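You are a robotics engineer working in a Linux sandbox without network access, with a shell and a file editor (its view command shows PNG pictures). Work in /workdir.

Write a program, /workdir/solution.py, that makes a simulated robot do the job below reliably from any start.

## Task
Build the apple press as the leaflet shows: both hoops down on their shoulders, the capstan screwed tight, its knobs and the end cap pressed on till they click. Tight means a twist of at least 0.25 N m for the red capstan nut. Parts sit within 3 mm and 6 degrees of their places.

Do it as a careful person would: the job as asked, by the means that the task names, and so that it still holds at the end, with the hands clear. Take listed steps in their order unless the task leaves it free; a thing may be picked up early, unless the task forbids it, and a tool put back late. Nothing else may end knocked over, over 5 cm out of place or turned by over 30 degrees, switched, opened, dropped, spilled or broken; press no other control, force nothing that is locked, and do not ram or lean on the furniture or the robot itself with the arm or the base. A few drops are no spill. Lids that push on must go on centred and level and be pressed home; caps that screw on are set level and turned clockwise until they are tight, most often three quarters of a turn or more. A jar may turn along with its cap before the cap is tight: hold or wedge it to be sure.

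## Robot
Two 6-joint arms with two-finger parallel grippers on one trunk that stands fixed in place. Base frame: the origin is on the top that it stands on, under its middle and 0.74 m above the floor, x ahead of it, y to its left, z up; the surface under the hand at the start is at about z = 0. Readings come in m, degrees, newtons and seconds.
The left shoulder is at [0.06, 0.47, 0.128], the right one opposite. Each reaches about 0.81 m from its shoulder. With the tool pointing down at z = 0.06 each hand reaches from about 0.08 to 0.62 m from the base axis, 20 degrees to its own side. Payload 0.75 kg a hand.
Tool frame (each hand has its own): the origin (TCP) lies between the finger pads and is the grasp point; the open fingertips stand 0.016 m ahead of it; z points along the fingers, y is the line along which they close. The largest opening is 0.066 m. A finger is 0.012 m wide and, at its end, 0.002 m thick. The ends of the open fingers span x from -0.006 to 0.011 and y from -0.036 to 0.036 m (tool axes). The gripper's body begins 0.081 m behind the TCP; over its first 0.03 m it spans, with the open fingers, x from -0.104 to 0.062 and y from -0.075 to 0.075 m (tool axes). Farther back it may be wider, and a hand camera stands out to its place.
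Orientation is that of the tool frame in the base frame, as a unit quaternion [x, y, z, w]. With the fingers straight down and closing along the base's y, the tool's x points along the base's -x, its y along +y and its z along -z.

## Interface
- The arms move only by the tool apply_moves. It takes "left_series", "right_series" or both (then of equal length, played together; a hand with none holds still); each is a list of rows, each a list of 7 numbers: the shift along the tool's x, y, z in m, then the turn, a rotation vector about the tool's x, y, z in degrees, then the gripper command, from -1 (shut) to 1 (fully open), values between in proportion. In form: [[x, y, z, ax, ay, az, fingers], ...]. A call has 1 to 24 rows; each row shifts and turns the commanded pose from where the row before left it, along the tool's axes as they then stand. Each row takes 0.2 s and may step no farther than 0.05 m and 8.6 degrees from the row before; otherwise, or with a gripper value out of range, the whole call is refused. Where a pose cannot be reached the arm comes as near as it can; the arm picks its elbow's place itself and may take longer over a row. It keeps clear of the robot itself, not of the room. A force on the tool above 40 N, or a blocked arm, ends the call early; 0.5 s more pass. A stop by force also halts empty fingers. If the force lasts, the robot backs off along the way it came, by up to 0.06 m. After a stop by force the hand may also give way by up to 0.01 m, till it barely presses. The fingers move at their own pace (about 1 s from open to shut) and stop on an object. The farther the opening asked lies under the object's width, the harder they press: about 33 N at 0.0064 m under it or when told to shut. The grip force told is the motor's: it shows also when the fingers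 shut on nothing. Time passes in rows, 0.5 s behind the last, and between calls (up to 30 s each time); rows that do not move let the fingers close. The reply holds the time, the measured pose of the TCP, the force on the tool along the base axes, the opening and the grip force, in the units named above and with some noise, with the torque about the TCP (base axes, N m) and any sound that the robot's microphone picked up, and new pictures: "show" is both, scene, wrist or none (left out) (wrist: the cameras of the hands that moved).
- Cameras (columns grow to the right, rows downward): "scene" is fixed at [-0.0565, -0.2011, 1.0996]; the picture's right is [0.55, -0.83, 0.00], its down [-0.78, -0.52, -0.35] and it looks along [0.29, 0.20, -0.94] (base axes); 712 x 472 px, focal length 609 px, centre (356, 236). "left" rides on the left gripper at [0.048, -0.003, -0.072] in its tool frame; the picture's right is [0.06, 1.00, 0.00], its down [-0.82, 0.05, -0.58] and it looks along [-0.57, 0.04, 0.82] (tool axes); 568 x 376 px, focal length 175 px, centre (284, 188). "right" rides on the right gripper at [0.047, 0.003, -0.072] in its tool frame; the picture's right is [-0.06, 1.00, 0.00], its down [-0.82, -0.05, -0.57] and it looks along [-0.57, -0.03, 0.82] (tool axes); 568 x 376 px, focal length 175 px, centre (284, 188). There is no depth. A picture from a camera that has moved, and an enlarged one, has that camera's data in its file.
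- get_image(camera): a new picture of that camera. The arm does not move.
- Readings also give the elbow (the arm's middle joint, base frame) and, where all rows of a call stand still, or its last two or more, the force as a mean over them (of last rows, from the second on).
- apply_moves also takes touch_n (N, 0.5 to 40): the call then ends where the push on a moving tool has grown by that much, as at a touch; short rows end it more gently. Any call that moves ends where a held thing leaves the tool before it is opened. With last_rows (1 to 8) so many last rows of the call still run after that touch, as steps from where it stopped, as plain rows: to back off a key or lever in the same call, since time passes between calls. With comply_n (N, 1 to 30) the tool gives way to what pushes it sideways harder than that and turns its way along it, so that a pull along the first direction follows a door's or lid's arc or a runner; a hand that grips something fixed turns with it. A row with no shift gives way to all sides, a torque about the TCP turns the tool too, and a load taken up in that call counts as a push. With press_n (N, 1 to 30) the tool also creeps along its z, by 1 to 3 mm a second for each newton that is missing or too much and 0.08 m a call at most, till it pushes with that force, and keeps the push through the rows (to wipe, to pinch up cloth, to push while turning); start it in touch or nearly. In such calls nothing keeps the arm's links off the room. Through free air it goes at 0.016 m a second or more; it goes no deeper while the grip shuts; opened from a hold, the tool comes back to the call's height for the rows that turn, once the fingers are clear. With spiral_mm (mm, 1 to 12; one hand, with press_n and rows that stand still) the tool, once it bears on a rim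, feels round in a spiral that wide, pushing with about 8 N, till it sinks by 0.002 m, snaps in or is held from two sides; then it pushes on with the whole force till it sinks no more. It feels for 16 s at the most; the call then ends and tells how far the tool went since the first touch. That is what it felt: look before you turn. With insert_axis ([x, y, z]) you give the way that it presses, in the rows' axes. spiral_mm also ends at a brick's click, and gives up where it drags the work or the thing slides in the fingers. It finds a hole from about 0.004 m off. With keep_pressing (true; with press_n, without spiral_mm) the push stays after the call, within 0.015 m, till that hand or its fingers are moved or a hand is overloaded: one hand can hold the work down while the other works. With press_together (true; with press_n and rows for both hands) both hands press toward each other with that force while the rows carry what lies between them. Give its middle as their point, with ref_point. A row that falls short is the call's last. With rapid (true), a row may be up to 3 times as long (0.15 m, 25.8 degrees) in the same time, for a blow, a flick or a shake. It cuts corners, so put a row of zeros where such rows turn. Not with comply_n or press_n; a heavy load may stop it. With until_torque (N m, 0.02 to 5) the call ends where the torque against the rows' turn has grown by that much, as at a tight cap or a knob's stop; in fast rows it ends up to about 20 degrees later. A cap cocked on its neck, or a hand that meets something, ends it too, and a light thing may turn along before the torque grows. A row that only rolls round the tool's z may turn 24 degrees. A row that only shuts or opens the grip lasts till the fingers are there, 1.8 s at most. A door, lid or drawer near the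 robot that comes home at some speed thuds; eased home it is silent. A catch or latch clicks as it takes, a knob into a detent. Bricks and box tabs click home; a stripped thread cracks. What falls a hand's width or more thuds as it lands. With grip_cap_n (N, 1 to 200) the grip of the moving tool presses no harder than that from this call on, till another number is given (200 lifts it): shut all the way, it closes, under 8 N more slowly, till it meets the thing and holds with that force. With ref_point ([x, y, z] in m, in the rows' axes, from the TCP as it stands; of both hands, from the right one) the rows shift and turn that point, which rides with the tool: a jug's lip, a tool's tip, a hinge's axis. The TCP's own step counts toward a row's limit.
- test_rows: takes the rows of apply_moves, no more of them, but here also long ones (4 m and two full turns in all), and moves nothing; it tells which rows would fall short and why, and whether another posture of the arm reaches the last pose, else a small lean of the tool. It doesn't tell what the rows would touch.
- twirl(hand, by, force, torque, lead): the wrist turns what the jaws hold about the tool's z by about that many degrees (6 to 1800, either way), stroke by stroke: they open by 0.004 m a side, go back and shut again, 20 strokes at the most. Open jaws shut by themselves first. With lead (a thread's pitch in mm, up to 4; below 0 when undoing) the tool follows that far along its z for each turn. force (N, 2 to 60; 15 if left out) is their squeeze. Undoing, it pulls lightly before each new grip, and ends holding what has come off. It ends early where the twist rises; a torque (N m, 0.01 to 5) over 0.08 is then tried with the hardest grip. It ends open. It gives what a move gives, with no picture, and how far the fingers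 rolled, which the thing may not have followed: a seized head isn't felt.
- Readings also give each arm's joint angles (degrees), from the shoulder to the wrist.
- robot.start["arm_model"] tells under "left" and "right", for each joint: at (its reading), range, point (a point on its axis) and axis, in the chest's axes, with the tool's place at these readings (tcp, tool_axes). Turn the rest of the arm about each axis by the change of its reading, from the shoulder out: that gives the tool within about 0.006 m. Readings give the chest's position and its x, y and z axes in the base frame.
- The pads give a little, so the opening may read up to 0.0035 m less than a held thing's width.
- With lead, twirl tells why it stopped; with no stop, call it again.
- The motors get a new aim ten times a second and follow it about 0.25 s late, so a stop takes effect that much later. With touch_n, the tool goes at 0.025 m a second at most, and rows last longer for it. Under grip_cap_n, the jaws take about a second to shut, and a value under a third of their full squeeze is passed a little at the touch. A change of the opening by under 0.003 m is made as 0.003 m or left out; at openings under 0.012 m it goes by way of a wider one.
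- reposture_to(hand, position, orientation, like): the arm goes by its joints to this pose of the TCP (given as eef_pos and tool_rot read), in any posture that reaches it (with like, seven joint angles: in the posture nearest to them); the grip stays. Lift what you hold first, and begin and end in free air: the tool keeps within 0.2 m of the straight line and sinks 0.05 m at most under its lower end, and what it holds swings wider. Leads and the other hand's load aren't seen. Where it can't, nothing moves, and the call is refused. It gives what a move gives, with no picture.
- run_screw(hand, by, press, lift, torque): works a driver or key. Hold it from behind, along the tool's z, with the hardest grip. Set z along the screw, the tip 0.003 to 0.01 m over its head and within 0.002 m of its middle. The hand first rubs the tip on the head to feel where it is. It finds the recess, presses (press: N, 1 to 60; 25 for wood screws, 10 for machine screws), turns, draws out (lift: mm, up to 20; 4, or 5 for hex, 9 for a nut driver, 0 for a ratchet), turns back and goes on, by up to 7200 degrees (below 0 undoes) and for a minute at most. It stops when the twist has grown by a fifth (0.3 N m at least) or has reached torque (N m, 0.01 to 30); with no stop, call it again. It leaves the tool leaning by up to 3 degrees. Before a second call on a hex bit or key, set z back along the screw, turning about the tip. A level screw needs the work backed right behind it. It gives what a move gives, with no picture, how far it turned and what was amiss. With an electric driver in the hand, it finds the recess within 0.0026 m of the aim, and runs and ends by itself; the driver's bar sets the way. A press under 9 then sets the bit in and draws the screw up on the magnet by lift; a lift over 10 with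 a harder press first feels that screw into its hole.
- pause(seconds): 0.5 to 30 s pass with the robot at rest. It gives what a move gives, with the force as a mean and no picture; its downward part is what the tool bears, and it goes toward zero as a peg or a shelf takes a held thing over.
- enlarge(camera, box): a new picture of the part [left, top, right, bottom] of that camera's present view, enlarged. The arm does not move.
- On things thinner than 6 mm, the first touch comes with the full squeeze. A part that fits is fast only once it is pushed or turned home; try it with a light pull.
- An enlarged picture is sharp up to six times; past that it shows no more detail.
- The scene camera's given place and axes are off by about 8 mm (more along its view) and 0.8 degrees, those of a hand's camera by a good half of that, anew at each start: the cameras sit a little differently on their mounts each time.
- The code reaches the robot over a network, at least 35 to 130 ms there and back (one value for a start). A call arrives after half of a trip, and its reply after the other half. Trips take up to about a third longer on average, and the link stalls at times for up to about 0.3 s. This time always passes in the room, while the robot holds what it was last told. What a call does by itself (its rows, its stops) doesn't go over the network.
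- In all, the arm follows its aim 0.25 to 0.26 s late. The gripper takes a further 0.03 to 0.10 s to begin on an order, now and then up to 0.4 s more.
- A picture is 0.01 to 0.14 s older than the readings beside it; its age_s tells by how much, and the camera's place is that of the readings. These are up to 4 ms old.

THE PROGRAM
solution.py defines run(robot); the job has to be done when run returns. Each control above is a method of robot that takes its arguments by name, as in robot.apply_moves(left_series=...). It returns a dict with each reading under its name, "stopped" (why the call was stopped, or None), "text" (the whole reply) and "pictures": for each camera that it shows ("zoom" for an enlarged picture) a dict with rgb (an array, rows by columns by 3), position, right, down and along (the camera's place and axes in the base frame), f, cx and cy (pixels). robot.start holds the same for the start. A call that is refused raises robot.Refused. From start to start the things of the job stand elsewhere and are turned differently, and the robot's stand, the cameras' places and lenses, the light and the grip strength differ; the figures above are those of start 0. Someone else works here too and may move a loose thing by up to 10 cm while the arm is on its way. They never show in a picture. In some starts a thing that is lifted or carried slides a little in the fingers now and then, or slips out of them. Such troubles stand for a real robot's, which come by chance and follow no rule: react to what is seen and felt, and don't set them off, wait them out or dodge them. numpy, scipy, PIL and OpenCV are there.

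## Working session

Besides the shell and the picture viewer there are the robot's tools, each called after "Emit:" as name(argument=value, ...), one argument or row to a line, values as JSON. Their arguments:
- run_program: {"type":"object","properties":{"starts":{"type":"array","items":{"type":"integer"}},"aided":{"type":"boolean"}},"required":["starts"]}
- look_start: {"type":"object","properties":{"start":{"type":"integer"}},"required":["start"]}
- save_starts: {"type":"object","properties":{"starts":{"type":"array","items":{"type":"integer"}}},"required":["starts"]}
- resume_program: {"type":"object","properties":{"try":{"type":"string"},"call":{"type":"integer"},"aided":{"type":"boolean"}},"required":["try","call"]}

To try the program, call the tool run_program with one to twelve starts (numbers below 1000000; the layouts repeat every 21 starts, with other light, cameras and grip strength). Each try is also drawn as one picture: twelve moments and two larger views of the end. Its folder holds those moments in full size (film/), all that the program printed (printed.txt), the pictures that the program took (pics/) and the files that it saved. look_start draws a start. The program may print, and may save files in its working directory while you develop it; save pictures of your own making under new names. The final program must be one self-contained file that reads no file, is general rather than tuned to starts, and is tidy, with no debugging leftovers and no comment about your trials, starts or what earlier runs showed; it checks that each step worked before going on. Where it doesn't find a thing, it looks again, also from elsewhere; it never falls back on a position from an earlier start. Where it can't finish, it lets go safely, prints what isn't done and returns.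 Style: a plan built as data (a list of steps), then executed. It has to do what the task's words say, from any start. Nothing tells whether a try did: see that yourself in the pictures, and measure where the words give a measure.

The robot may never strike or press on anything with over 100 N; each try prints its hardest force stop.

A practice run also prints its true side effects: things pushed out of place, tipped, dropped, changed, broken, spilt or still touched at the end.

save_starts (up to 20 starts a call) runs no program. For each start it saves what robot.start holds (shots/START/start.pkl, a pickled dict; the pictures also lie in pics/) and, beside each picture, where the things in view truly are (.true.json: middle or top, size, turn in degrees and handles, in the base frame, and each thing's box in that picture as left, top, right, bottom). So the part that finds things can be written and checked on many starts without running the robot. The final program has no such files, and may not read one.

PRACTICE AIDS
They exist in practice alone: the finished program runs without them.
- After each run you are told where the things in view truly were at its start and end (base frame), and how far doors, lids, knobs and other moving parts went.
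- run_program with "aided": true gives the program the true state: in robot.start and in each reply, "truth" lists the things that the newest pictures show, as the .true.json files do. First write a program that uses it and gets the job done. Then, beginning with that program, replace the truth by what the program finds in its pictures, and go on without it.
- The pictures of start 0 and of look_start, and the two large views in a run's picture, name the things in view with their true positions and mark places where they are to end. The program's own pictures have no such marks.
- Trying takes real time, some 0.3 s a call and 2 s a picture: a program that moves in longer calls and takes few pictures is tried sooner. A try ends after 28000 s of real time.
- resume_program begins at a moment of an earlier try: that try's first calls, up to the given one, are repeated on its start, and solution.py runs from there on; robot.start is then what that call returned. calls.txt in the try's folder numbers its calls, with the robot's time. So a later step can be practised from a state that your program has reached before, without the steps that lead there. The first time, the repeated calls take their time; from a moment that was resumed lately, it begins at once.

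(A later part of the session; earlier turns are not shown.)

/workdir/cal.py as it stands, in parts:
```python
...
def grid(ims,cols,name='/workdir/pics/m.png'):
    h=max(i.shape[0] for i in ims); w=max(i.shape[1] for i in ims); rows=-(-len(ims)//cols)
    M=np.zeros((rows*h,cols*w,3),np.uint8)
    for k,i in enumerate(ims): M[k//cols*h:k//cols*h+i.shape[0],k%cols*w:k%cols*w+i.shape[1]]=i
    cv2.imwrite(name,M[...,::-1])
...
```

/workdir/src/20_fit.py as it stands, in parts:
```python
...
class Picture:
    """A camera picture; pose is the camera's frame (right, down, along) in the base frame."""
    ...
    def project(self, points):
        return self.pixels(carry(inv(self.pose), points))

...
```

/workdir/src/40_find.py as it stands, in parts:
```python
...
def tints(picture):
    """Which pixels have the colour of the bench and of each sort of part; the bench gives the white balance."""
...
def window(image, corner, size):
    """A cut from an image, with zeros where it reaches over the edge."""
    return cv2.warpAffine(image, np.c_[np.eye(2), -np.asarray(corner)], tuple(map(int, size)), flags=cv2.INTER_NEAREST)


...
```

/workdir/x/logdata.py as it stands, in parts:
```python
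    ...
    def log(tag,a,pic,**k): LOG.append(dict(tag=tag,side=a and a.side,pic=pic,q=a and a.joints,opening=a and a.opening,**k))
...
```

```bash
cd /workdir && cat src/30_arm.py src/40_find.py
```

```text
# ---------------------------------------------------------------- arms

WIDEST = 0.066
UPPER_ARM, FOREARM, HAND = np.array([0.06, 0, 0.3]), 0.3, 0.2
LOWEST = np.radians([-168, -98, 2, -160, 12, -168])
HIGHEST = np.radians([168, 66, 170, 160, 121, 168])


class Trouble(Exception):
    """A step didn't work out; it may be tried again."""


class Arm:
    """One arm. Joints are those that it reads; poses are true ones, as far as errors is known."""

    def __init__(self, robot, side):
        self.robot, self.side = robot, side
        self.sign = 1 if side == 'right' else -1
        self.shoulder = np.array([0.06, -0.47 * self.sign, 0.128])
        self.errors = np.zeros(15)      # joint offsets, the camera's place on the hand, the base's shift
        self.play = np.zeros(6)
        self.fingers = WIDEST
        self.read(robot.start)
        self.aim = self.joints
        first = Picture(robot.start['pictures'][side])
        self.lens, self.mount = first, inv(self.nominal(self.joints)) @ first.told

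    def links(self, joints):
        """The elbow, the wrist and the tool's pose for each row of joint angles."""
        q = np.atleast_2d(joints) * [self.sign, 1, 1, self.sign, 1, self.sign]
        fore = Rotation.from_euler('ZY', np.c_[q[:, 0], q[:, 1] + q[:, 2]])
        elbow = self.shoulder + Rotation.from_euler('ZY', q[:, :2]).apply(UPPER_ARM)
        wrist = elbow + fore.apply(FOREARM * Z)
        tool = np.tile(np.eye(4), (len(q), 1, 1))
        tool[:, :3, :3] = (fore * Rotation.from_euler('ZYZ', q[:, 3:])).as_matrix()
        tool[:, :3, 3] = wrist + HAND * tool[:, :3, 2]
        return elbow, wrist, tool

    def nominal(self, joints):
        tools = self.links(joints)[2]
        return tools if np.ndim(joints) > 1 else tools[0]

    def solve(self, poses):
        """The joint angles for nominal poses; NaN where the arm is too short."""
        reach = poses[..., :3, 3] - HAND * poses[..., :3, 2] - self.shoulder
        upper, bend = np.linalg.norm(UPPER_ARM), np.arctan2(UPPER_ARM[0], UPPER_ARM[2])
        cosine = ((reach ** 2).sum(-1) - upper ** 2 - FOREARM ** 2) / (2 * upper * FOREARM)
        elbow = np.arccos(np.clip(cosine, -1, 1))
        swing = np.arctan2(reach[..., 1], reach[..., 0])
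        lift = (np.arctan2(np.hypot(reach[..., 0], reach[..., 1]), reach[..., 2]) - bend
                - np.arctan2(FOREARM * np.sin(elbow), upper + FOREARM * np.cos(elbow)))
        fore = Rotation.from_euler('ZY', np.stack([swing, lift + elbow + bend], -1)).as_matrix()
        m = np.swapaxes(fore, -1, -2) @ poses[..., :3, :3]
        q = np.stack([swing, lift, elbow + bend, np.arctan2(m[..., 1, 2], m[..., 0, 2]),
                      np.arccos(np.clip(m[..., 2, 2], -1, 1)), np.arctan2(m[..., 2, 1], -m[..., 2, 0])], -1)
        return np.where(cosine[..., None] < 1, q * [self.sign, 1, 1, self.sign, 1, self.sign], np.nan)

    def tool(self, joints=None, errors=None):
        errors = self.errors if errors is None else errors
        return shift(*errors[12:]) @ self.nominal((self.joints if joints is None else joints) + errors[:6])

    def camera(self, joints=None, errors=None):
        errors = self.errors if errors is None else errors
        return self.tool(joints, errors) @ twist(errors[6:12]) @ self.mount

    def joints_for(self, poses):
        return self.solve(shift(*-self.errors[12:]) @ poses) - self.errors[:6]

    @staticmethod
    def allows(joints, spare=0.0):
        """Whether the joints lie in their ranges, with the elbow bent by this much more than it must be."""
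        return ((joints > LOWEST) & (joints < HIGHEST)).all(-1) & (joints[..., 2] > 19 * DEG + spare)

    def read(self, reply):
        """Takes in a reply. The joints read coarsely, so the finer reading of the tool's position refines them."""
        self.reply = reply
        joints = np.radians(np.delete(reply[self.side + '_joint angles'], 2))
        places = self.nominal(joints + 1e-5 * np.eye(7, 6))[:, :3, 3]
        slopes = (places[:6] - places[6]) / 1e-5
        off = reply[self.side + '_eef_pos'] - places[6]
        self.joints = joints + slopes @ np.linalg.solve(slopes.T @ slopes + 0.01 * np.eye(3), off)
        self.opening = reply[self.side + '_opening']
        self.force = np.array(reply.get(self.side + '_mean force', reply[self.side + '_ft_force']))
        self.torque = np.array(reply[self.side + '_ft_torque'])

    def send(self, aims, **options):
        """Takes the motors' aim through these joint angles, a row each; returns why it stopped, if it did."""
        for first in range(0, len(aims), 24):
            poses = self.nominal(np.vstack([self.aim, aims[first:first + 24]]))
            steps = [six_of(inv(a) @ b) for a, b in zip(poses, poses[1:])]
            rows = [[*map(float, np.r_[s[:3], s[3:] / DEG]), 2 * self.fingers / WIDEST - 1] for s in steps]
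            self.read(self.robot.apply_moves(**{self.side + '_series': rows}, **options))
            self.aim = self.joints if self.reply['stopped'] else np.array(aims[first:first + 24][-1])
            if self.reply['stopped']:
                return self.reply['stopped']
        return None

    def follow(self, path, **options):
        """Moves through these joint angles, aiming ahead of each joint by the play that friction gives it."""
        lead = np.clip(self.aim - self.joints, -self.play, self.play)
        self.aim, aims = self.joints + lead, []
        for before, joints in zip([self.joints, *path], path):
            lead = np.clip(lead + 15 * (joints - before), -self.play, self.play)
            aims.append(joints + lead)
        return self.send(aims, **options)

    def measure_play(self):
        """Rocks all joints to and fro; each falls short by twice its play."""
        middle, swing, ends = self.aim, 1.5 * DEG * np.array([1, 1, -1, 1, 1, 1]), []
        for way in (1, -1, 1, -1, 1):
            self.send(np.linspace(self.aim, middle + way * swing, 4)[1:])
            ends.append(self.joints)
        self.play = np.clip(np.abs(swing) - np.abs(np.diff(ends, axis=0)).mean(0) / 2, 0, 1.2 * DEG)
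        self.aim = self.joints + np.sign(swing) * self.play


# ---------------------------------------------------------------- finding things in a picture

BENCH = np.array([[-0.09, -0.58], [0.74, 0.58]])


def tints(picture):
    """Which pixels have the colour of the bench and of each sort of part; the bench gives the white balance."""
    logs = np.log(picture.smooth + 4)
    warm, blue, light = logs[..., 0] - logs[..., 1], logs[..., 2] - logs[..., 1], logs[..., 1]
    bench = (np.abs(warm + 0.03) < 0.06) & (np.abs(blue + 0.15) < 0.09) & (light > 4.3)
    usual = [np.median(v[bench]) for v in (warm, blue, light)] if bench.mean() > 0.02 else (-0.03, -0.14, 5.1)
    warm, blue, light = warm - usual[0], blue - usual[1], light - usual[2]
    strength, hue = np.hypot(warm, blue), np.arctan2(blue, warm) / DEG
    red = (warm > 0.35) & ((hue > -10) | (warm > 0.9))
    return {'bench': (strength < 0.07) & (light > -0.3), 'red': red,
            'wood': (strength > 0.11) & (hue > -58) & (hue < -10) & ~red,
            'brass': (strength > 0.25) & (hue < -56) & (hue > -110),
            'black': (light < -0.6) & (strength < 0.3),
            'pale': (warm + blue > 0.08) & (strength < 0.3) & (hue > -10) & (light > -0.6)}


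def stamp(picture, mesh, pose):
    """A mesh's silhouette and the pixel of its upper left corner."""
    points, front, _ = facets(picture, mesh, pose)
    pixels = np.clip(picture.pixels(points), -picture.size, 2 * picture.size)
    corner = np.floor(pixels.min(0)).astype(int)
    image = np.zeros((np.ceil(pixels.max(0)).astype(int) - corner + 1)[::-1], np.uint8)
    for triangle in ((pixels - corner) * 16).astype(np.int32)[mesh.faces[front]]:
        cv2.fillConvexPoly(image, triangle, 1, shift=4)
    return image, corner


def window(image, corner, size):
    """A cut from an image, with zeros where it reaches over the edge."""
    return cv2.warpAffine(image, np.c_[np.eye(2), -np.asarray(corner)], tuple(map(int, size)), flags=cv2.INTER_NEAREST)


def silhouette(picture, mesh, pose):
    image, corner = stamp(picture, mesh, pose)
    return window(image, -corner, picture.size) > 0


def disc(radius):
    return cv2.getStructuringElement(cv2.MORPH_ELLIPSE, (2 * int(radius) + 1,) * 2)


class Search:
    """Explains a picture's coloured patches, the largest first, by things that rest on the bench or the rack."""

    def __init__(self, picture, known):
        distance = np.linalg.norm(picture.on_plane(picture.size / 2) - picture.pose[:3, 3])
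        self.picture = picture.shrunk(min(1, 1800 * distance / picture.f))
        self.small = picture.shrunk(min(1, 800 * distance / picture.f))
        self.fine = self.small.f / distance * MM        # pixels to a millimetre
        self.back = inv(picture.pose)
        self.tints = tints(self.small)
        ground = self.small.on_plane(np.dstack(np.meshgrid(*map(np.arange, self.small.size))))[..., :2]
        self.open = ((ground > BENCH[0]) & (ground < BENCH[1])).all(-1)
        robot = cv2.morphologyEx(self.tints['black'].astype(np.uint8), cv2.MORPH_OPEN, disc(18 * self.fine))
        self.open &= cv2.dilate(robot, disc(3 * self.fine)) == 0
        self.known = []
        for mesh, pose in picture.covers:
            self.strike(mesh, pose, 2)
        for thing in known:
            self.accept(thing, 4)

    def strike(self, mesh, pose, margin):
        if carry(pose, mesh.middle)[2] > 0.02:
            self.open &= cv2.dilate(silhouette(self.small, mesh, pose).astype(np.uint8), disc(margin * self.fine + 0.5)) == 0

    def accept(self, thing, margin=2):
        self.known.append(thing)
        self.strike(thing.kind.mesh, self.back @ thing.pose, margin)

    def values(self, kind):
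        """What each pixel says for a thing of this kind that would cover it."""
        own = self.tints[kind.tint] | (self.tints['red'] & (kind is PRESS_PLATE))
        other = 0.0 if kind is LEAFLET else 0.25
        return (self.open * np.where(own, 1, np.where(self.tints['bench'], -1, -other))).astype(np.float32)

    def supported(self, kind, pose):
        """The pose, raised onto the rack if it lies over that."""
        middle = carry(pose, kind.mesh.middle)
        for rack in (thing for thing in self.known if thing.kind is RACK):
            if (np.abs(carry(inv(rack.pose), middle)[:2]) < [0.058, 0.105]).all():
                lying = kind.mesh.radius > 0.03 and (kind is not STAVE or pose[2, 2] < 0.5)
                return shift(z=(21.7 if lying else 8) * MM - carry(pose, kind.mesh.points)[:, 2].min()) @ pose
        return pose

    def slide(self, kind, pose, values, slack):
        """Shifts a pose along the bench to where its silhouette gains most."""
        image, corner = stamp(self.small, kind.mesh, self.back @ pose)
        size = np.array(image.shape[::-1])
        slack = np.ceil(slack * size).astype(int)
        gains = cv2.matchTemplate(window(values, corner - slack, size + 2 * slack), image.astype(np.float32), cv2.TM_CCORR)
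        _, gain, _, place = cv2.minMaxLoc(gains)
        middle = carry(pose, kind.mesh.middle)
        return gain, shift(*(self.small.on_plane(self.small.project(middle) + place - slack, middle[2]) - middle)) @ pose

    def proposals(self, kind, seed):
        values, found = self.values(kind), []
        for rest in kind.rests:
            turns = kind.turns if rest[2, 2] > 0.9 else 1
            middle = carry(rest, kind.mesh.middle)
            spot = self.small.on_plane(seed, middle[2])
            for yaw in np.arange(0, 360 / turns, 15 if kind.mesh.radius > 0.055 else 30) * DEG:
                if kind is not LEAFLET or np.cos(yaw) > 0.9:
                    found.append(self.slide(kind, flat(*spot[:2], yaw) @ shift(*-middle[:2]) @ rest, values, 0.55))
        found.sort(key=lambda pair: -pair[0])
        return [self.slide(kind, self.supported(kind, pose), values, 0.1) for _, pose in found[:8]]

    def judge(self, kind, pose):
        """Fits the edges; gives how well edges and colours agree, how many pixels speak for it, and the pose."""
        middle = carry(pose, kind.mesh.middle)
        near = [(thing.kind.mesh, self.back @ thing.pose) for thing in self.known if np.linalg.norm(thing.middle - middle) < 0.16]

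        def pose_of(x):
            return shift(*middle) @ flat(*x) @ shift(*-middle) @ pose

        reach = (3 + 60 * kind.mesh.radius) * self.fine * self.picture.f / self.small.f
        found = fit([(self.picture, kind.mesh, self.picture.covers + near)], lambda x: [self.back @ pose_of(x)],
                    [0.006, 0.006, 0.3], (max(reach, 6), 4))
        image, corner = stamp(self.small, kind.mesh, self.back @ pose_of(found.x))
        values = window(self.values(kind), corner, image.shape[::-1])[image > 0]
        share = values.sum() / (np.count_nonzero(values) + 0.25 * np.sum(values == 0) + 1)
        return found.score * np.clip(share + 0.3, 0, 1), values.sum(), pose_of(found.x)

    def clashes(self, kind, pose):
        points = carry(pose, kind.skin[::4])
        return any(np.mean(cKDTree(carry(other.pose, other.kind.skin)).query(points, distance_upper_bound=0.003)[0] < 1) > 0.25
                   for other in self.known if other.kind is not RACK and np.linalg.norm(other.middle - points[0]) < 0.15)

    def find(self, kinds, least=0.36):
        """All things of these kinds in view that aren't known yet, each with its rating."""
        found = []
        for tint in dict.fromkeys(kind.tint for kind in kinds):
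            fresh = np.ones_like(self.open)
            for _ in range(40):
                patches = (self.tints[tint] & self.open & fresh).astype(np.float32)
                density = cv2.GaussianBlur(patches, (0, 0), 4 * self.fine) * patches
                _, peak, _, seed = cv2.minMaxLoc(density + 0.1 * cv2.blur(density, (int(60 * self.fine),) * 2) * patches)
                if peak < 0.15:
                    break
                options = [(gain, kind, pose) for kind in kinds if kind.tint == tint for gain, pose in self.proposals(kind, seed)]
                options.sort(key=lambda option: -option[0])
                rated = [(*self.judge(kind, pose), kind) for gain, kind, pose in options[:10] if gain > 0.7 * options[0][0] > 0]
                rated = [option for option in rated if option[0] > least and not self.clashes(option[3], option[2])]
                if rated:
                    rating, _, pose, kind = max(rated, key=lambda option: option[0] * max(option[1], 0) ** 0.5)
                    found.append((rating, Thing(kind, pose)))
                    self.accept(found[-1][1])
                fresh &= cv2.circle(np.zeros(fresh.shape, np.uint8), seed, int((6 if rated else 14) * self.fine), 1, -1) == 0
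        return found
```

```bash
cd /workdir && cat prep.py t_find.py cal.py x/logdata.py build.py; ls shots/0 shots/0/pics start0/pics runs
```

```text
# offline calibration of logged runs -> data/sN.pkl
from cal import *
import sys
from scipy.optimize import least_squares
def mosaic(full,tiles):
    out=[]
    for k,t in enumerate(tiles):
        i,j=divmod(k,4); ref=full['rgb'][118*j:118*j+118,178*i:178*i+178]
        out.append(dict(t,rgb=np.clip(t['rgb']*(ref.mean()/t['rgb'].mean()),0,255).astype(np.uint8)))
    return stitch(out)
def coarse(pic,T):
    im=pic.smooth; red=((im[...,0]>1.6*im[...,1])&(im[...,2]>0.75*im[...,1])&(im[...,0]>60)).astype(np.float32)
    m=np.zeros(red.shape,np.uint8); cv2.fillConvexPoly(m,cv2.convexHull(pic.pixels(carry(T,lathe('red',[(92,14),(92,34)])[0].reshape(-1,3)*MM)).astype(np.int32)),1)
    r=cv2.matchTemplate(cv2.copyMakeBorder(red-0.4,100,100,100,100,0,value=0),m.astype(np.float32),cv2.TM_CCORR); _,_,_,loc=cv2.minMaxLoc(r)
    c=pic.pixels(T[:3,3]); ray=lambda p: unit(np.r_[(p-pic.centre)/pic.f,1])
    return turn_onto(ray(c),ray(c+np.array(loc)-100))@T
os.makedirs('data',exist_ok=True)
for d in sys.argv[1:]:
    st,L=pickle.load(open(d+'/log.pkl','rb')); s=d.split('start')[1]
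    A={h:Arm(Rb(st),h) for h in('left','right')}; truth=L[0]['truth']
    t=[t for t in truth if 'pan' in t['name']][0]; W=flat(*t['centre'][:2],(t['yaw']+90)*DEG)@shift(0.0105)
    V=[]; M={}
    for h,a in A.items():
        es=[e for e in L if e['tag']=='fingers' and e['side']==h]
        F=fit([(Picture(e['pic']),finger_mesh(e['opening'],False),[]) for e in es],lambda x:[inv(twist(x)@a.mount)]*2,[.005]*3+[.008]*3,(60,30,12,5))
        M[h]=F; a.errors[6:12]=F.x; print(h,'fingers',(F.x[:3]/MM).round(1),(F.x[3:]/DEG).round(2),np.round(F.scores,2),(np.sqrt(np.diag(F.covariance))*1000).round(2))
        for e in L:
            if e['tag']=='pan' and e['side']==h:
                pic=Picture(e['pic']); pic.pose=a.camera(e['q']); T=coarse(pic,inv(pic.pose)@W)
                F=fit([(pic,PAN.mesh,[(finger_mesh(.066),inv(twist(a.errors[6:12])@a.mount))])],lambda x:[T@twist(x)],[.01]*3+[.05]*3,(24,12,6,3))
                V.append((h,e['q'],T@twist(F.x),F))
    print(np.round([v[3].score for v in V],2))
    pickle.dump(([(h,q,T,F.covariance) for h,q,T,F in V],{h:(M[h].x,M[h].covariance) for h in M},W,st),open(f'data/cal{s}.pkl','wb'))
    def res(x):
        E={'left':x[:15],'right':x[15:30]}; P=W@flat(*x[30:]); o=[]
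        for h,q,T,F in V:
            e=six_of(inv(P)@A[h].camera(q,E[h])@T); o.append(np.linalg.cholesky(np.linalg.inv(F.covariance+np.diag([.2*MM]*3+[.08*DEG]*3)**2)).T@e)
        for h in A: o+=[np.linalg.cholesky(np.linalg.inv(M[h].covariance)).T@(E[h][6:12]-M[h].x),E[h][:6]/.05,E[h][12:]/.004]
        return np.concatenate(o+[x[30:]/[.02,.02,.1]])
    r=least_squares(res,np.zeros(33),loss='soft_l1',x_scale=.01); x=r.x
    print(s,'rms %.2f'%np.sqrt((r.fun[:6*len(V)]**2).mean()),'pan',x[30:]*1000)
    if os.environ.get('V'):
        for (h,q,T,F) in V:
            e=six_of(inv(W@flat(*x[30:]))@A[h].camera(q,x[:15] if h=='left' else x[15:30])@T); print(h,(q/DEG).round(0),(e[:3]/MM).round(1),(e[3:]/DEG).round(2),(np.sqrt(np.diag(F.covariance))*1000).round(1))
    for k,(h,a) in enumerate(A.items()):
        a.errors=x[15*k:15*k+15]; q=[v[1] for v in V if v[0]==h][0]
        print(h,(a.errors[:6]/DEG).round(1),((a.errors[6:9]-M[h].x[:3])/MM).round(1),(a.errors[12:]/MM).round(1),'tcp err',((a.tool(q)-a.nominal(q))[:3,3]/MM).round(1))
    W=W@flat(*x[30:]); data=mosaic(L[0]['pic'],[e['pic'] for e in L if e['tag']=='tile']); pic=Picture(data)
    T=coarse(pic,inv(pic.told)@W); base=W@inv(T)
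    F=fit([(pic,PAN.mesh,[])],lambda x:[inv(base@twist(x))@W],[.008]*3+[.014]*3,(16,8,4)); print('scene',F.score,six_of(inv(pic.told)@base@twist(F.x))*1000)
    out=[('scene',data,base@twist(F.x),None)]+[(e['side'],e['pic'],A[e['side']].camera(e['q']),inv(twist(A[e['side']].errors[6:12])@A[e['side']].mount)) for e in L if e['tag']=='over']
    pickle.dump(dict(pics=out,pan=W,truth=truth),open(f'data/s{s}.pkl','wb'))
from cal import *
import sys
def show(pic,things,width=850):
    k=width/pic.size[0]; im=cv2.resize(pic.rgb,None,fx=k,fy=k,interpolation=cv2.INTER_AREA); sm=pic.shrunk(k)
    for r,t in things:
        m=silhouette(sm,t.kind.mesh,inv(pic.pose)@t.pose).astype(np.uint8); cs,_=cv2.findContours(m,cv2.RETR_LIST,cv2.CHAIN_APPROX_NONE); cv2.drawContours(im,cs,-1,(0,255,255),1)
        cv2.putText(im,'%s %.0f'%(t.kind.name[:3],r*100),tuple(int(v) for v in sm.project(t.middle)+8),0,.4,(0,0,255),1,16)
    return im
if __name__=='__main__':
  ims=[]
  for s in sys.argv[1:]:
    D=pickle.load(open(f'data/s{s}.pkl','rb')); n,data,pose,_=D['pics'][0]; pic=Picture(data); pic.pose=pose; t0=time.time()
    S=Search(pic,[]); F=[]
    for k in (LEAFLET,PAN,RACK): F+=S.find([k]); print(k.name,'%.1f'%(time.time()-t0),end=' ')
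    F+=S.find(LOOSE); print('%.1f s'%(time.time()-t0))
    for r,t in F:
        d=min((np.linalg.norm(t.middle-u['centre']),u['name']) for u in D['truth']); print(f'{t.kind.name[:7]} {r:.2f} {d[0]*1000:.0f}',end='; ')
    print(); ims.append(show(pic,F))
  grid(ims,2)
import os; os.environ['OMP_NUM_THREADS']='1'; os.environ['OPENBLAS_NUM_THREADS']='1'
import glob
for f in sorted(glob.glob('/workdir/src/[0-9]*.py')): exec(compile(open(f).read(),f,'exec'))
import pickle,time
np.set_printoptions(precision=3,suppress=True,linewidth=200)
def draw(pic,items,scale=1,blockers=()):
    im=cv2.resize(pic.rgb,None,fx=scale,fy=scale,interpolation=cv2.INTER_CUBIC)
    for mesh,pose in items:
        o=Outline(pic,mesh,pose,blockers,3,most=1500); _,_,m=o.match(np.zeros(len(o.pixels)),1.2)
        for p,k in zip(o.pixels,m):
            u,v=np.round((p+0.5)*scale-0.5).astype(int); im[v:v+1+(scale>1),u:u+1+(scale>1)]=(0,255,0) if k>0.3 else (0,120,255)
    return im
def grid(ims,cols,name='/workdir/pics/m.png'):
    h=max(i.shape[0] for i in ims); w=max(i.shape[1] for i in ims); rows=-(-len(ims)//cols)
    M=np.zeros((rows*h,cols*w,3),np.uint8)
    for k,i in enumerate(ims): M[k//cols*h:k//cols*h+i.shape[0],k%cols*w:k%cols*w+i.shape[1]]=i
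    cv2.imwrite(name,M[...,::-1])
def tcp(r,h): return frame(Rotation.from_quat(r[h+'_tool_rot']).as_matrix(),r[h+'_eef_pos'])
def shape_fit(make,P,free,views,reaches=(8,5,3,3),sig=2.0,verbose=True):
    """views: dict(pic,pose(model in camera),prior(6),blockers). joint GN over shape+poses"""
    P=dict(P); P0=dict(P)
    for v in views: v.setdefault('x',np.zeros(6))
    for reach in reaches:
        mesh=make(P); dV=np.stack([(make({**P,k:P[k]+0.01}).points-mesh.points)/0.01 for k in free],-1)
        O=[]
        for v in views:
            T=v['pose']@twist(v['x']); o=Outline(v['pic'],mesh,T,v.get('blockers',()),reach)
            Jx=np.stack([o.moved(v['pose']@twist(v['x']+1e-5*e)) for e in np.eye(6)],1)/1e-5
            dP=dV[o.ends[:,0]]*(1-o.share[...,None])+dV[o.ends[:,1]]*o.share[...,None]
            Js=np.stack([((v['pic'].pixels(carry(T,o.points+0.01*dP[...,k]))-o.pixels)*o.across).sum(1)/0.01 for k in range(len(free))],1)
            O.append((o,Jx,Js,np.zeros(6)))
        ds=np.zeros(len(free)); s0=np.array([P[k]-P0[k] for k in free])
        for spread in np.geomspace(reach/2,max(0.7,reach/8),12):
            H=np.eye(len(free))/sig**2; g=-(s0+ds)/sig**2; keep=[]
            for v,(o,Jx,Js,dx) in zip(views,O):
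                now=Jx@dx+Js@ds; t,w,m=o.match(now,spread); w=w/(1+spread)**2; F=np.diag(1/np.array(v['prior'])**2)
                A=(Jx.T*w)@Jx+F; B=(Jx.T*w)@Js; a=(Jx.T*w)@(t-now)-F@(v['x']+dx)
                H+=(Js.T*w)@Js-B.T@np.linalg.solve(A,B); g+=(Js.T*w)@(t-now)-B.T@np.linalg.solve(A,a); keep.append((A,B,a))
                v['score']=m@o.worth/max(o.worth.sum(),1e-9)
            d=np.linalg.solve(H,g); ds+=d
            for (A,B,a),(o,Jx,Js,dx) in zip(keep,O): dx+=np.linalg.solve(A,a-B@d)
        for k,d in zip(free,ds): P[k]+=d
        for v,o in zip(views,O): v['x']=v['x']+o[3]
        if verbose: print(reach,'score %.3f'%np.mean([v['score'] for v in views]))
    sd=np.sqrt(np.diag(np.linalg.inv(H)))
    print({k:round(float(P[k]),2) for k in P}); print('sd',dict(zip(free,sd.round(2).tolist())))
    for v in views: v['fit']=v['pose']@twist(v['x'])
    return P
def stitch(tiles):
    M=np.vstack([np.hstack([tiles[i*4+j]['rgb'] for i in range(4)]) for j in range(4)])
    return dict(tiles[0],rgb=M)
class Rb:
    def __init__(s,start): s.start=start

import pickle
from scipy.optimize import least_squares
LOG=[]
def zoomed(robot,camera,lens,pixels,margin=8):
    low,high=pixels.min(0)-margin,pixels.max(0)+margin
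    half=lens.size/2*np.clip(((high-low)/lens.size).max(),1/6,1)
    mid=np.clip((low+high)/2,half,lens.size-half)
    return robot.enlarge(camera=camera,box=[float(v) for v in np.r_[mid-half,mid+half]])['pictures']['zoom']
def aiming(point,place,spin,off=0.2):
    way=unit(point-place); base=turn(np.arctan2(way[1],way[0])*Z)@turn(np.arccos(way[2])*Y)
    return shift(*place)@base@turn(spin*Z)@turn(np.arctan(off)*Y)
def run(robot):
    np.set_printoptions(precision=2,suppress=True,linewidth=200)
    L,R=Arm(robot,'left'),Arm(robot,'right')
    def jgo(a,q,**k):
        ps=a.nominal(np.linspace(a.joints,q,30)); n=int(max(np.linalg.norm(np.diff(ps[:,:3,3],axis=0),axis=1).sum()/0.03,np.abs(q-a.joints).sum()/(7*DEG)))+1
        return a.follow(np.linspace(a.joints,q,n+1)[1:],**k)
    def park(a): jgo(a,np.radians([-65,-22,101,0,101,0]))
    def log(tag,a,pic,**k): LOG.append(dict(tag=tag,side=a and a.side,pic=pic,q=a and a.joints,opening=a and a.opening,**k))
    for a in (L,R): jgo(a,a.joints-np.radians([0,12,-4,0,0,0])); park(a)
    r=robot.get_image(camera='scene'); log('scene',None,r['pictures']['scene'],truth=r['truth'])
    t=[t for t in r['truth'] if 'pan' in t['name']][0]; pan=flat(*t['centre'][:2],(t['yaw']+90)*DEG)@shift(0.0105)
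    for i,j in itertools.product(range(4),range(4)):
        log('tile',None,robot.enlarge(camera='scene',box=[178*i,118*j,178*i+178,118*j+118])['pictures']['zoom'])
    for a in (L,R):
        for o in (0.03,0.066):
            a.fingers=o; a.send([a.aim]*4)
            log('fingers',a,zoomed(robot,a.side,a.lens,a.lens.pixels(carry(inv(a.mount),np.array([[0,.04,.018],[0,-.04,.018],[-.01,0,-.01]])))))
        u=unit((pan[:3,3]-a.shoulder)*[1,1,0]); target=pan[:3,3]+0.04*Z
        for az,d,z,spin in ((0,.22,.24,0),(35,.2,.2,70),(35,.09,.25,140),(0,.06,.24,-30),(-40,.1,.25,-140),(-35,.2,.21,-70),(0,.3,.17,30),(10,.12,.3,0)):
            place=pan[:3,3]-d*carry(turn(a.sign*az*DEG*Z),u)+z*Z
            q=a.joints_for(aiming(target,place,a.sign*spin*DEG))
            if not a.allows(q): print('no',az,d,z,spin,q/DEG); continue
            jgo(a,q)
            px=a.lens.pixels(carry(inv(a.camera())@pan,PAN.points))
            log('pan',a,zoomed(robot,a.side,a.lens,px,22))
        for p in ((0.42,0.22),(0.42,0.42),(0.2,0.28),(0.1,0.2)):
            p=np.array([p[0],-a.sign*p[1],0]); u=unit((p-a.shoulder)*[1,1,0])
            q=a.joints_for(shift(*(p-0.05*u+0.24*Z))@turn(np.arctan2(u[1],u[0])*Z)@turn(190*DEG*Y))
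            if not a.allows(q): print('no',p,q/DEG); continue
            jgo(a,q); log('over',a,robot.enlarge(camera=a.side,box=[94,0,474,252])['pictures']['zoom'])
        park(a)
    pickle.dump((robot.start,LOG),open('log.pkl','wb'))
import sys,glob
# python3 build.py [extra files...] : src modules (+ extras) -> solution.py
upto=[a for a in sys.argv[1:] if a.isdigit()]
mods=[f for f in sorted(glob.glob('/workdir/src/[0-9]*.py')) if not upto or int(f.split('/')[-1][:2])<=int(upto[0])]
open('/workdir/solution.py','w').write(''.join(open(f).read() for f in mods+[a for a in sys.argv[1:] if not a.isdigit()]))
runs:
002_start1
003_start1
004_start0
005_start0
006_start0
007_start4
007_start6
007_start8
008_start8
009_start0
009_start5
010_start0
010_start5
011_start0
012_start1
012_start2
012_start5

shots/0:
pics
start.pkl

shots/0/pics:
000_left.json
000_left.png
000_left.true.json
000_right.json
000_right.png
000_right.true.json
000_scene.json
000_scene.png
000_scene.true.json

start0/pics:
000_left.json
000_left.png
000_right.json
000_right.png
000_scene.json
000_scene.png
```

View /workdir/start0/pics/000_scene.png

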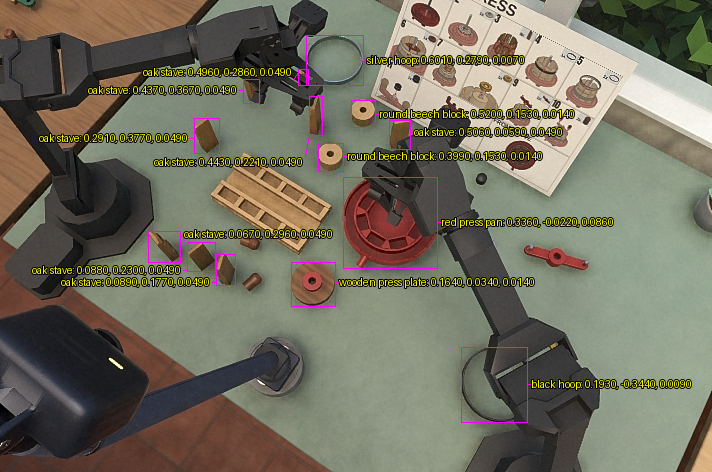

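```bash
cd /workdir && python3 t_find.py 1 2
```

```text
leaflet 2.5 pan 3.8 rack 5.3 8.6 s
leaflet 0.39 177; pan 0.71 10; rack 0.73 52; block 0.75 3; block 0.79 4; press p 0.77 3; stave 0.73 4; stave 0.68 3; stave 0.73 3; stave 0.55 2; stave 0.56 4; stave 0.54 4; stave 0.48 3; knob 0.79 119; knob 0.81 136; capstan 0.76 131; end cap 0.40 151; black h 0.76 3; end cap 0.81 87; end cap 0.39 454; drain p 0.63 2; washer 0.77 4; 
leaflet 2.4 pan 5.3 rack 6.8 13.1 s
pan 0.73 10; rack 0.83 114; press p 0.81 2; stave 0.61 6; stave 0.48 7; stave 0.50 8; stave 0.56 7; stave 0.53 8; stave 0.59 5; stave 0.51 2; stave 0.51 2; knob 0.83 96; block 0.59 3; block 0.58 4; knob 0.81 135; knob 0.37 109; capstan 0.75 150; black h 0.80 4; end cap 0.79 134; drain p 0.74 1; washer 0.82 2; 
```

View /workdir/pics/m.png

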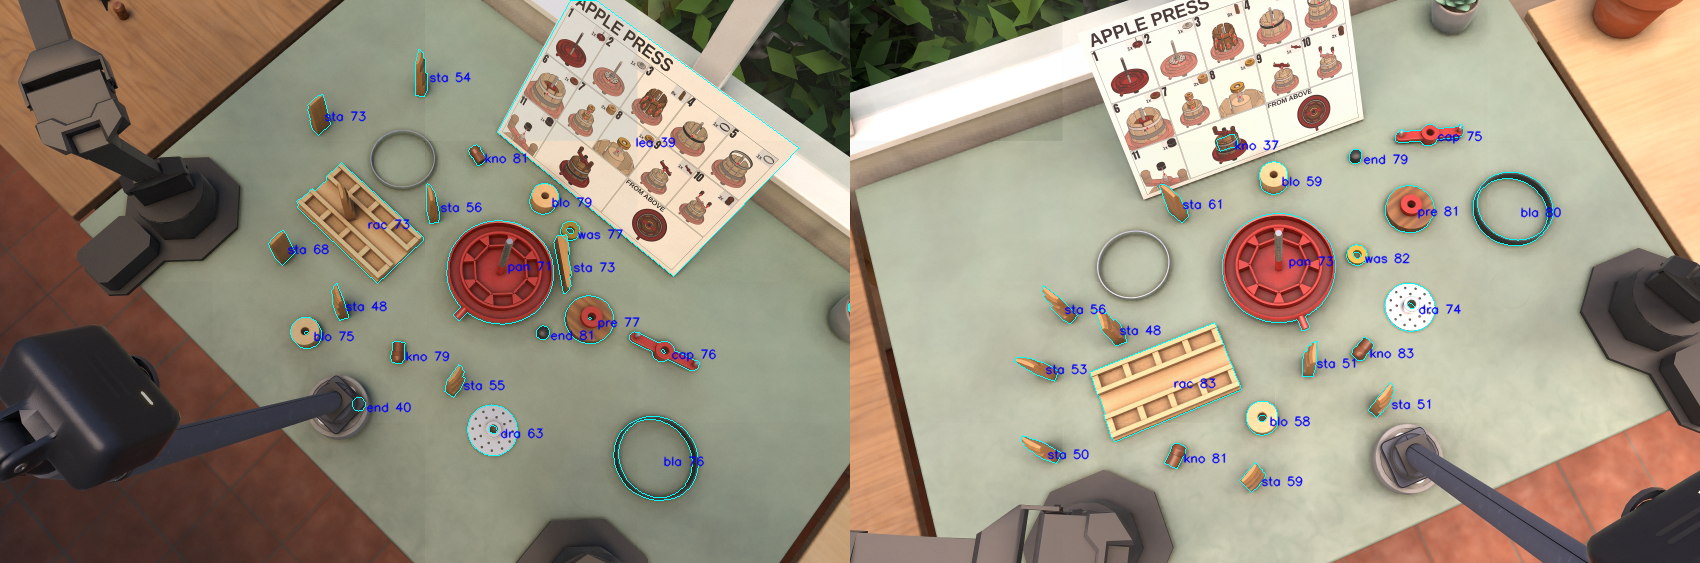

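```bash
cd /workdir && cat > t3.py <<'E'
from cal import *
ims=[]
for s in (1,2,5):
    D=pickle.load(open(f'data/s{s}.pkl','rb')); n,data,pose,_=D['pics'][0]; pic=Picture(data); pic.pose=pose
    t=[u for u in D['truth'] if 'silver' in u['name']][0]; c=pic.project(np.array(t['centre'])).astype(int)
    print(pic.size,pic.f,t)
    r=150; crop=window(pic.rgb,c-r,(2*r,2*r)); ims.append(crop)
    T=tints(pic); col={'bench':(0,120,0),'red':(255,0,0),'wood':(200,130,40),'brass':(255,255,0),'black':(0,0,0),'pale':(200,200,255)}
    im=np.full(pic.rgb.shape,90,np.uint8)
    for k,v in T.items(): im[v]=col[k]
    ims.append(window(im,c-r,(2*r,2*r)))
    logs=np.log(pic.smooth+4); w=logs[...,0]-logs[...,1]; b=logs[...,2]-logs[...,1]; l=logs[...,1]
    f=np.dstack([v-np.median(v[T['bench']]) for v in (w,b,l)])
    ims.append(window(np.clip(128+f*[600,600,200],0,255).astype(np.uint8),c-r,(2*r,2*r)))
    ims.append(window(np.clip(128+(f[...,0]+f[...,1])*600,0,255).astype(np.uint8)[...,None].repeat(3,2),c-r,(2*r,2*r)))
grid(ims,4)
E
python3 t3.py
```

```text
[2848 1888] 2239.6 {'name': 'silver hoop', 'centre': [0.407, 0.243, 0.007], 'size': [0.122, 0.122, 0.013], 'yaw': -97.0, 'tilt': 0, 'foot_top_z': [0.0, 0.013]}
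[2848 1888] 2325.5 {'name': 'silver hoop', 'centre': [0.46, 0.279, 0.007], 'size': [0.122, 0.122, 0.013], 'yaw': 83.0, 'tilt': 0, 'foot_top_z': [0.0, 0.013]}
[2848 1888] 2593.6 {'name': 'silver hoop', 'centre': [0.428, 0.347, 0.007], 'size': [0.122, 0.122, 0.013], 'yaw': -92.0, 'tilt': 0, 'foot_top_z': [0.0, 0.013]}
```

View /workdir/pics/m.png

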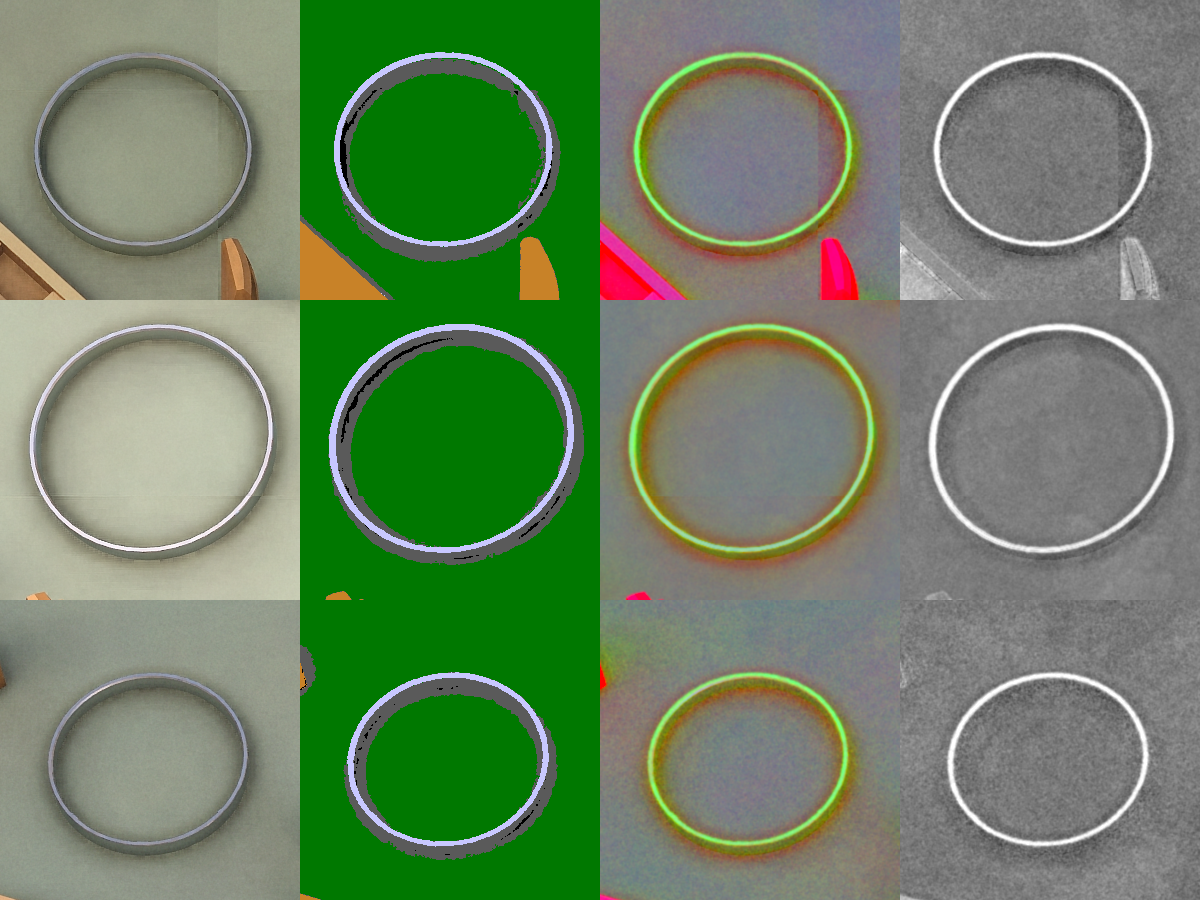

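```bash
cd /workdir && cat cal_parts.py | head -60; python3 - <<'E'
import pickle
x=pickle.load(open('/workdir/runs/008_start8/log.pkl','rb'))
print(type(x),len(x))
L=x[1] if isinstance(x,tuple) else x
for i,e in enumerate(L):
    print(i,{k:(v if isinstance(v,(str,int,float)) else type(v).__name__) for k,v in e.items()} if isinstance(e,dict) else [type(v).__name__ if not isinstance(v,str) else v for v in e]) if i<4 or i%8==0 else None
E
```

```text
from cal import *
import dev,sys
from scipy.optimize import least_squares
def FK(h,q): p,R=dev.fk(h,q); return frame(R,p)
def calib(s):
    P,V=pickle.load(open('pan_cal.pkl','rb')); V=[v for v in V if v['s']==s and v['cam']!='scene']
    for v in V:
        h=v['cam'];T=tcp(v['r'],h); v['q']=dev.ik(h,T[:3,3],T[:3,:3])[0]; v['mount']=inv(T)@v['told']
    M={h:[v for v in V if v['cam']==h][0]['mount'] for h in('left','right')}
    def cam(x,h,q): k=0 if h=='left' else 12; return FK(h,q+x[k:k+6])@twist(x[k+6:k+12])@M[h]
    def res(x):
        W=V[0]['W']@twist(x[24:30]); o=[]
        for v in V:
            e=six_of(inv(W)@cam(x,v['cam'],v['q'])@v['fit']); o.append(np.r_[e[:3]/MM/.3,e[3:]/DEG/.12])
        pr=np.r_[[.05]*6,[.005]*3,[.008]*3]
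        return np.r_[np.ravel(o),x[:24]/np.r_[pr,pr],x[24:]/[.003,.003,.0002,.001,.001,.02]]
    r=least_squares(res,np.zeros(30),loss='soft_l1'); x=r.x
    print(s,'rms',np.sqrt((r.fun[:-30].reshape(-1,6)**2).mean(0)).round(2),'pan',(x[24:27]/MM).round(1),(x[27:]/DEG).round(2))
    f=lambda h,r: cam(x,h,dev.ik(h,*dev.pose(r,h))[0]); f.x=x
    return f,V[0]['W']@twist(x[24:30])
def stave(P):
    def ring(z,xi,R,w=None):
        w=P['w']; ys=np.linspace(-w,w,7)
        return [(xi,w,z),(xi,-w,z)]+[(np.sqrt(R*R-y*y)-46,y,z) for y in ys]
    return Mesh(([ring(0,0,P['R0']),ring(P['z1'],0,P['R0']),ring(P['z1'],0,P['R1']),ring(P['z2'],0,P['R1']),ring(P['z2'],0,P['R2']),ring(P['z3'],0,P['R2']),ring(P['H'],0,P['R3'])],False,'oak'))
def at(P): return flat(P['px'],P['py'],P.get('pa',0)*DEG)
def knobpose(P): return at(P)@shift(0,0,P['pz'])@turn((90+P['pt'])*DEG*Y)@shift(0,0,-17)
def capstan(P):
    T=at(P); L=P['L']; w=P['w']; a=np.linspace(-90,90,7)*DEG
    out=[(L+w*np.cos(t),w*np.sin(t)) for t in a]; out+=[(-x,-y) for x,y in out]
    return Mesh(lathe('red',[(P['ri'],0),(P['r'],0),(P['r'],P['h']),(P['ri'],P['h'])],True,T,24),
      *[prism('red',[(s*x,s*y) for x,y in out[:7]+[(10,w),(10,-w)]],P['z0'],P['z1'],T) for s in(1,-1)],
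      *[lathe('steel',[(P['pr'],P['z1']),(P['pr'],P['pc']),(P['pt'],P['ph'])],pose=T@shift(s*P['pl']),sides=12) for s in(1,-1)])
MODELS=dict(
 cap=(lambda P:Mesh(lathe('black',[(P['r'],0),(P['r'],P['z1']),(P['r2'],P['z2']),(1,P['h'])],pose=at(P),sides=24)),dict(r=10,z1=15,r2=7,z2=18,h=19.5)),
 knob=(lambda P:Mesh(lathe('walnut',[(4,14),(4,0),(P['r'],0),(P['r'],P['z1']),(P['r2'],P['z2']),(P['r3'],P['z3']),(P['r4'],P['h'])],pose=knobpose(P),sides=24)),dict(r=10,z1=17,r2=11.7,z2=27,r3=9,z3=33,r4=4,h=35,pz=11,pt=-3)),
 capstan=(capstan,dict(L=52,w=9,ri=6,r=15,h=20,z0=8,z1=16,pr=4,pc=30,pt=3,ph=32,pl=52)),
 drain=(lambda P:Mesh(lathe('steel',[(P['ri'],0),(P['r'],0),(P['r'],P['t']),(P['rh'],P['t']),(P['rh'],P['h']),(P['ri'],P['h'])],True,at(P))),dict(ri=7.5,r=41,t=3,rh=13,h=18)),
 wooden=(lambda P:Mesh(lathe('ply',[(P['ri'],0),(P['r'],0),(P['r'],P['t']),(P['ri'],P['t'])],True,at(P)),lathe('red',[(P['ri'],P['t']),(P['rh'],P['t']),(P['rh'],P['h']),(P['ri'],P['h'])],True,at(P))),dict(ri=7,r=40,t=12,rh=18,h=28)),
 block=(lambda P:Mesh(lathe('beech',[(P['ri'],0),(P['r'],0),(P['r'],P['h']),(P['ri'],P['h'])],True,at(P))),dict(ri=7,r=24,h=28)),
 washer=(lambda P:Mesh(lathe('brass',[(P['ri'],0),(P['r'],0),(P['r'],P['h']),(P['ri'],P['h'])],True,at(P))),dict(ri=7,r=17,h=9)),
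 black=(lambda P:Mesh(lathe('black',[(P['ri'],0),(P['r'],0),(P['r'],P['h']),(P['ri'],P['h'])],True,at(P),48)),dict(ri=62,r=65,h=18)),
 silver=(lambda P:Mesh(lathe('steel',[(P['ri'],0),(P['r'],0),(P['r'],P['h']),(P['ri'],P['h'])],True,at(P),48)),dict(ri=58,r=61,h=13)),
)
if __name__=='__main__':
    for s in (4,6): calib(s)
    cam,W=calib(8)
    import cal_pan; PP=pickle.load(open('pan_cal.pkl','rb'))[0]
    L=pickle.load(open('runs/008_start8/log.pkl','rb'))
    e=[e for e in L if e['tag']=='pan'][0]; pic=Picture(e['pic']); base=pic.told
    F=fit([(pic,cal_pan.pan(PP),[])],lambda x:[inv(base@twist(x))@W],[.008]*3+[.014]*3,(40,16,8,4)); scene=base@twist(F.x); print('scene',F.x,F.score)
    for e in L:
        e['p']=Picture(e['pic']); e['p'].pose=scene if e['cam']=='scene' else cam(e['cam'],e['r'])
    truth=L[0]['truth']; ims=[]
    def search(es,mesh,P0,yaws,rng=0.0):
        best=None
        for yaw in yaws:
          for dx,dy in itertools.product((-rng,0,rng) if rng else (0,),repeat=2):
            B=flat(P0[0]+dx,P0[1]+dy,yaw*DEG)
            F=fit([(e['p'],mesh,[]) for e in es],lambda x:[inv(e['p'].pose)@B@flat(*x) for e in es],[.01,.01,.3],(30,12,5))
<class 'list'> 67
0 {'tag': 'scene', 'cam': 'scene', 'pic': 'dict', 'r': 'dict', 'h': 'left', 'truth': 'list', 'cmd': 'tuple'}
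1 {'tag': 'pan', 'cam': 'scene', 'pic': 'dict', 'r': 'dict', 'h': 'left', 'truth': 'list', 'cmd': 'tuple'}
2 {'tag': 'stave', 'cam': 'scene', 'pic': 'dict', 'r': 'dict', 'h': 'left', 'truth': 'list', 'cmd': 'tuple', 'P': 'ndarray'}
3 {'tag': 'stave', 'cam': 'scene', 'pic': 'dict', 'r': 'dict', 'h': 'left', 'truth': 'list', 'cmd': 'tuple', 'P': 'ndarray'}
8 {'tag': 'stave', 'cam': 'scene', 'pic': 'dict', 'r': 'dict', 'h': 'left', 'truth': 'list', 'cmd': 'tuple', 'P': 'ndarray'}
16 {'tag': 'capstan', 'cam': 'right', 'pic': 'dict', 'r': 'dict', 'h': 'right', 'truth': 'list', 'cmd': 'tuple', 'P': 'ndarray'}
24 {'tag': 'knob', 'cam': 'right', 'pic': 'dict', 'r': 'dict', 'h': 'right', 'truth': 'list', 'cmd': 'tuple', 'P': 'ndarray'}
32 {'tag': 'black', 'cam': 'right', 'pic': 'dict', 'r': 'dict', 'h': 'right', 'truth': 'list', 'cmd': 'tuple', 'P': 'ndarray'}
40 {'tag': 'stave', 'cam': 'left', 'pic': 'dict', 'r': 'dict', 'h': 'left', 'truth': 'list', 'cmd': 'tuple', 'P': 'ndarray'}
48 {'tag': 'stave', 'cam': 'left', 'pic': 'dict', 'r': 'dict', 'h': 'left', 'truth': 'list', 'cmd': 'tuple', 'P': 'ndarray'}
56 {'tag': 'block', 'cam': 'left', 'pic': 'dict', 'r': 'dict', 'h': 'left', 'truth': 'list', 'cmd': 'tuple', 'P': 'ndarray'}
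64 {'tag': 'wooden', 'cam': 'scene', 'pic': 'dict', 'r': 'dict', 'h': 'left', 'truth': 'list', 'cmd': 'tuple', 'P': 'ndarray'}
```

```bash
cd /workdir && cat > t3.py <<'E'
from cal import *
L=pickle.load(open('runs/008_start8/log.pkl','rb'))
ims=[]
for e in L:
    if e['tag']=='stave':
        ims.append(cv2.resize(e['pic']['rgb'],(426,282),interpolation=cv2.INTER_AREA))
print(len(ims)); grid(ims[:12] if len(ims)<13 else ims[:4]+ims[-8:],4)
E
python3 t3.py
```

```text
20
```

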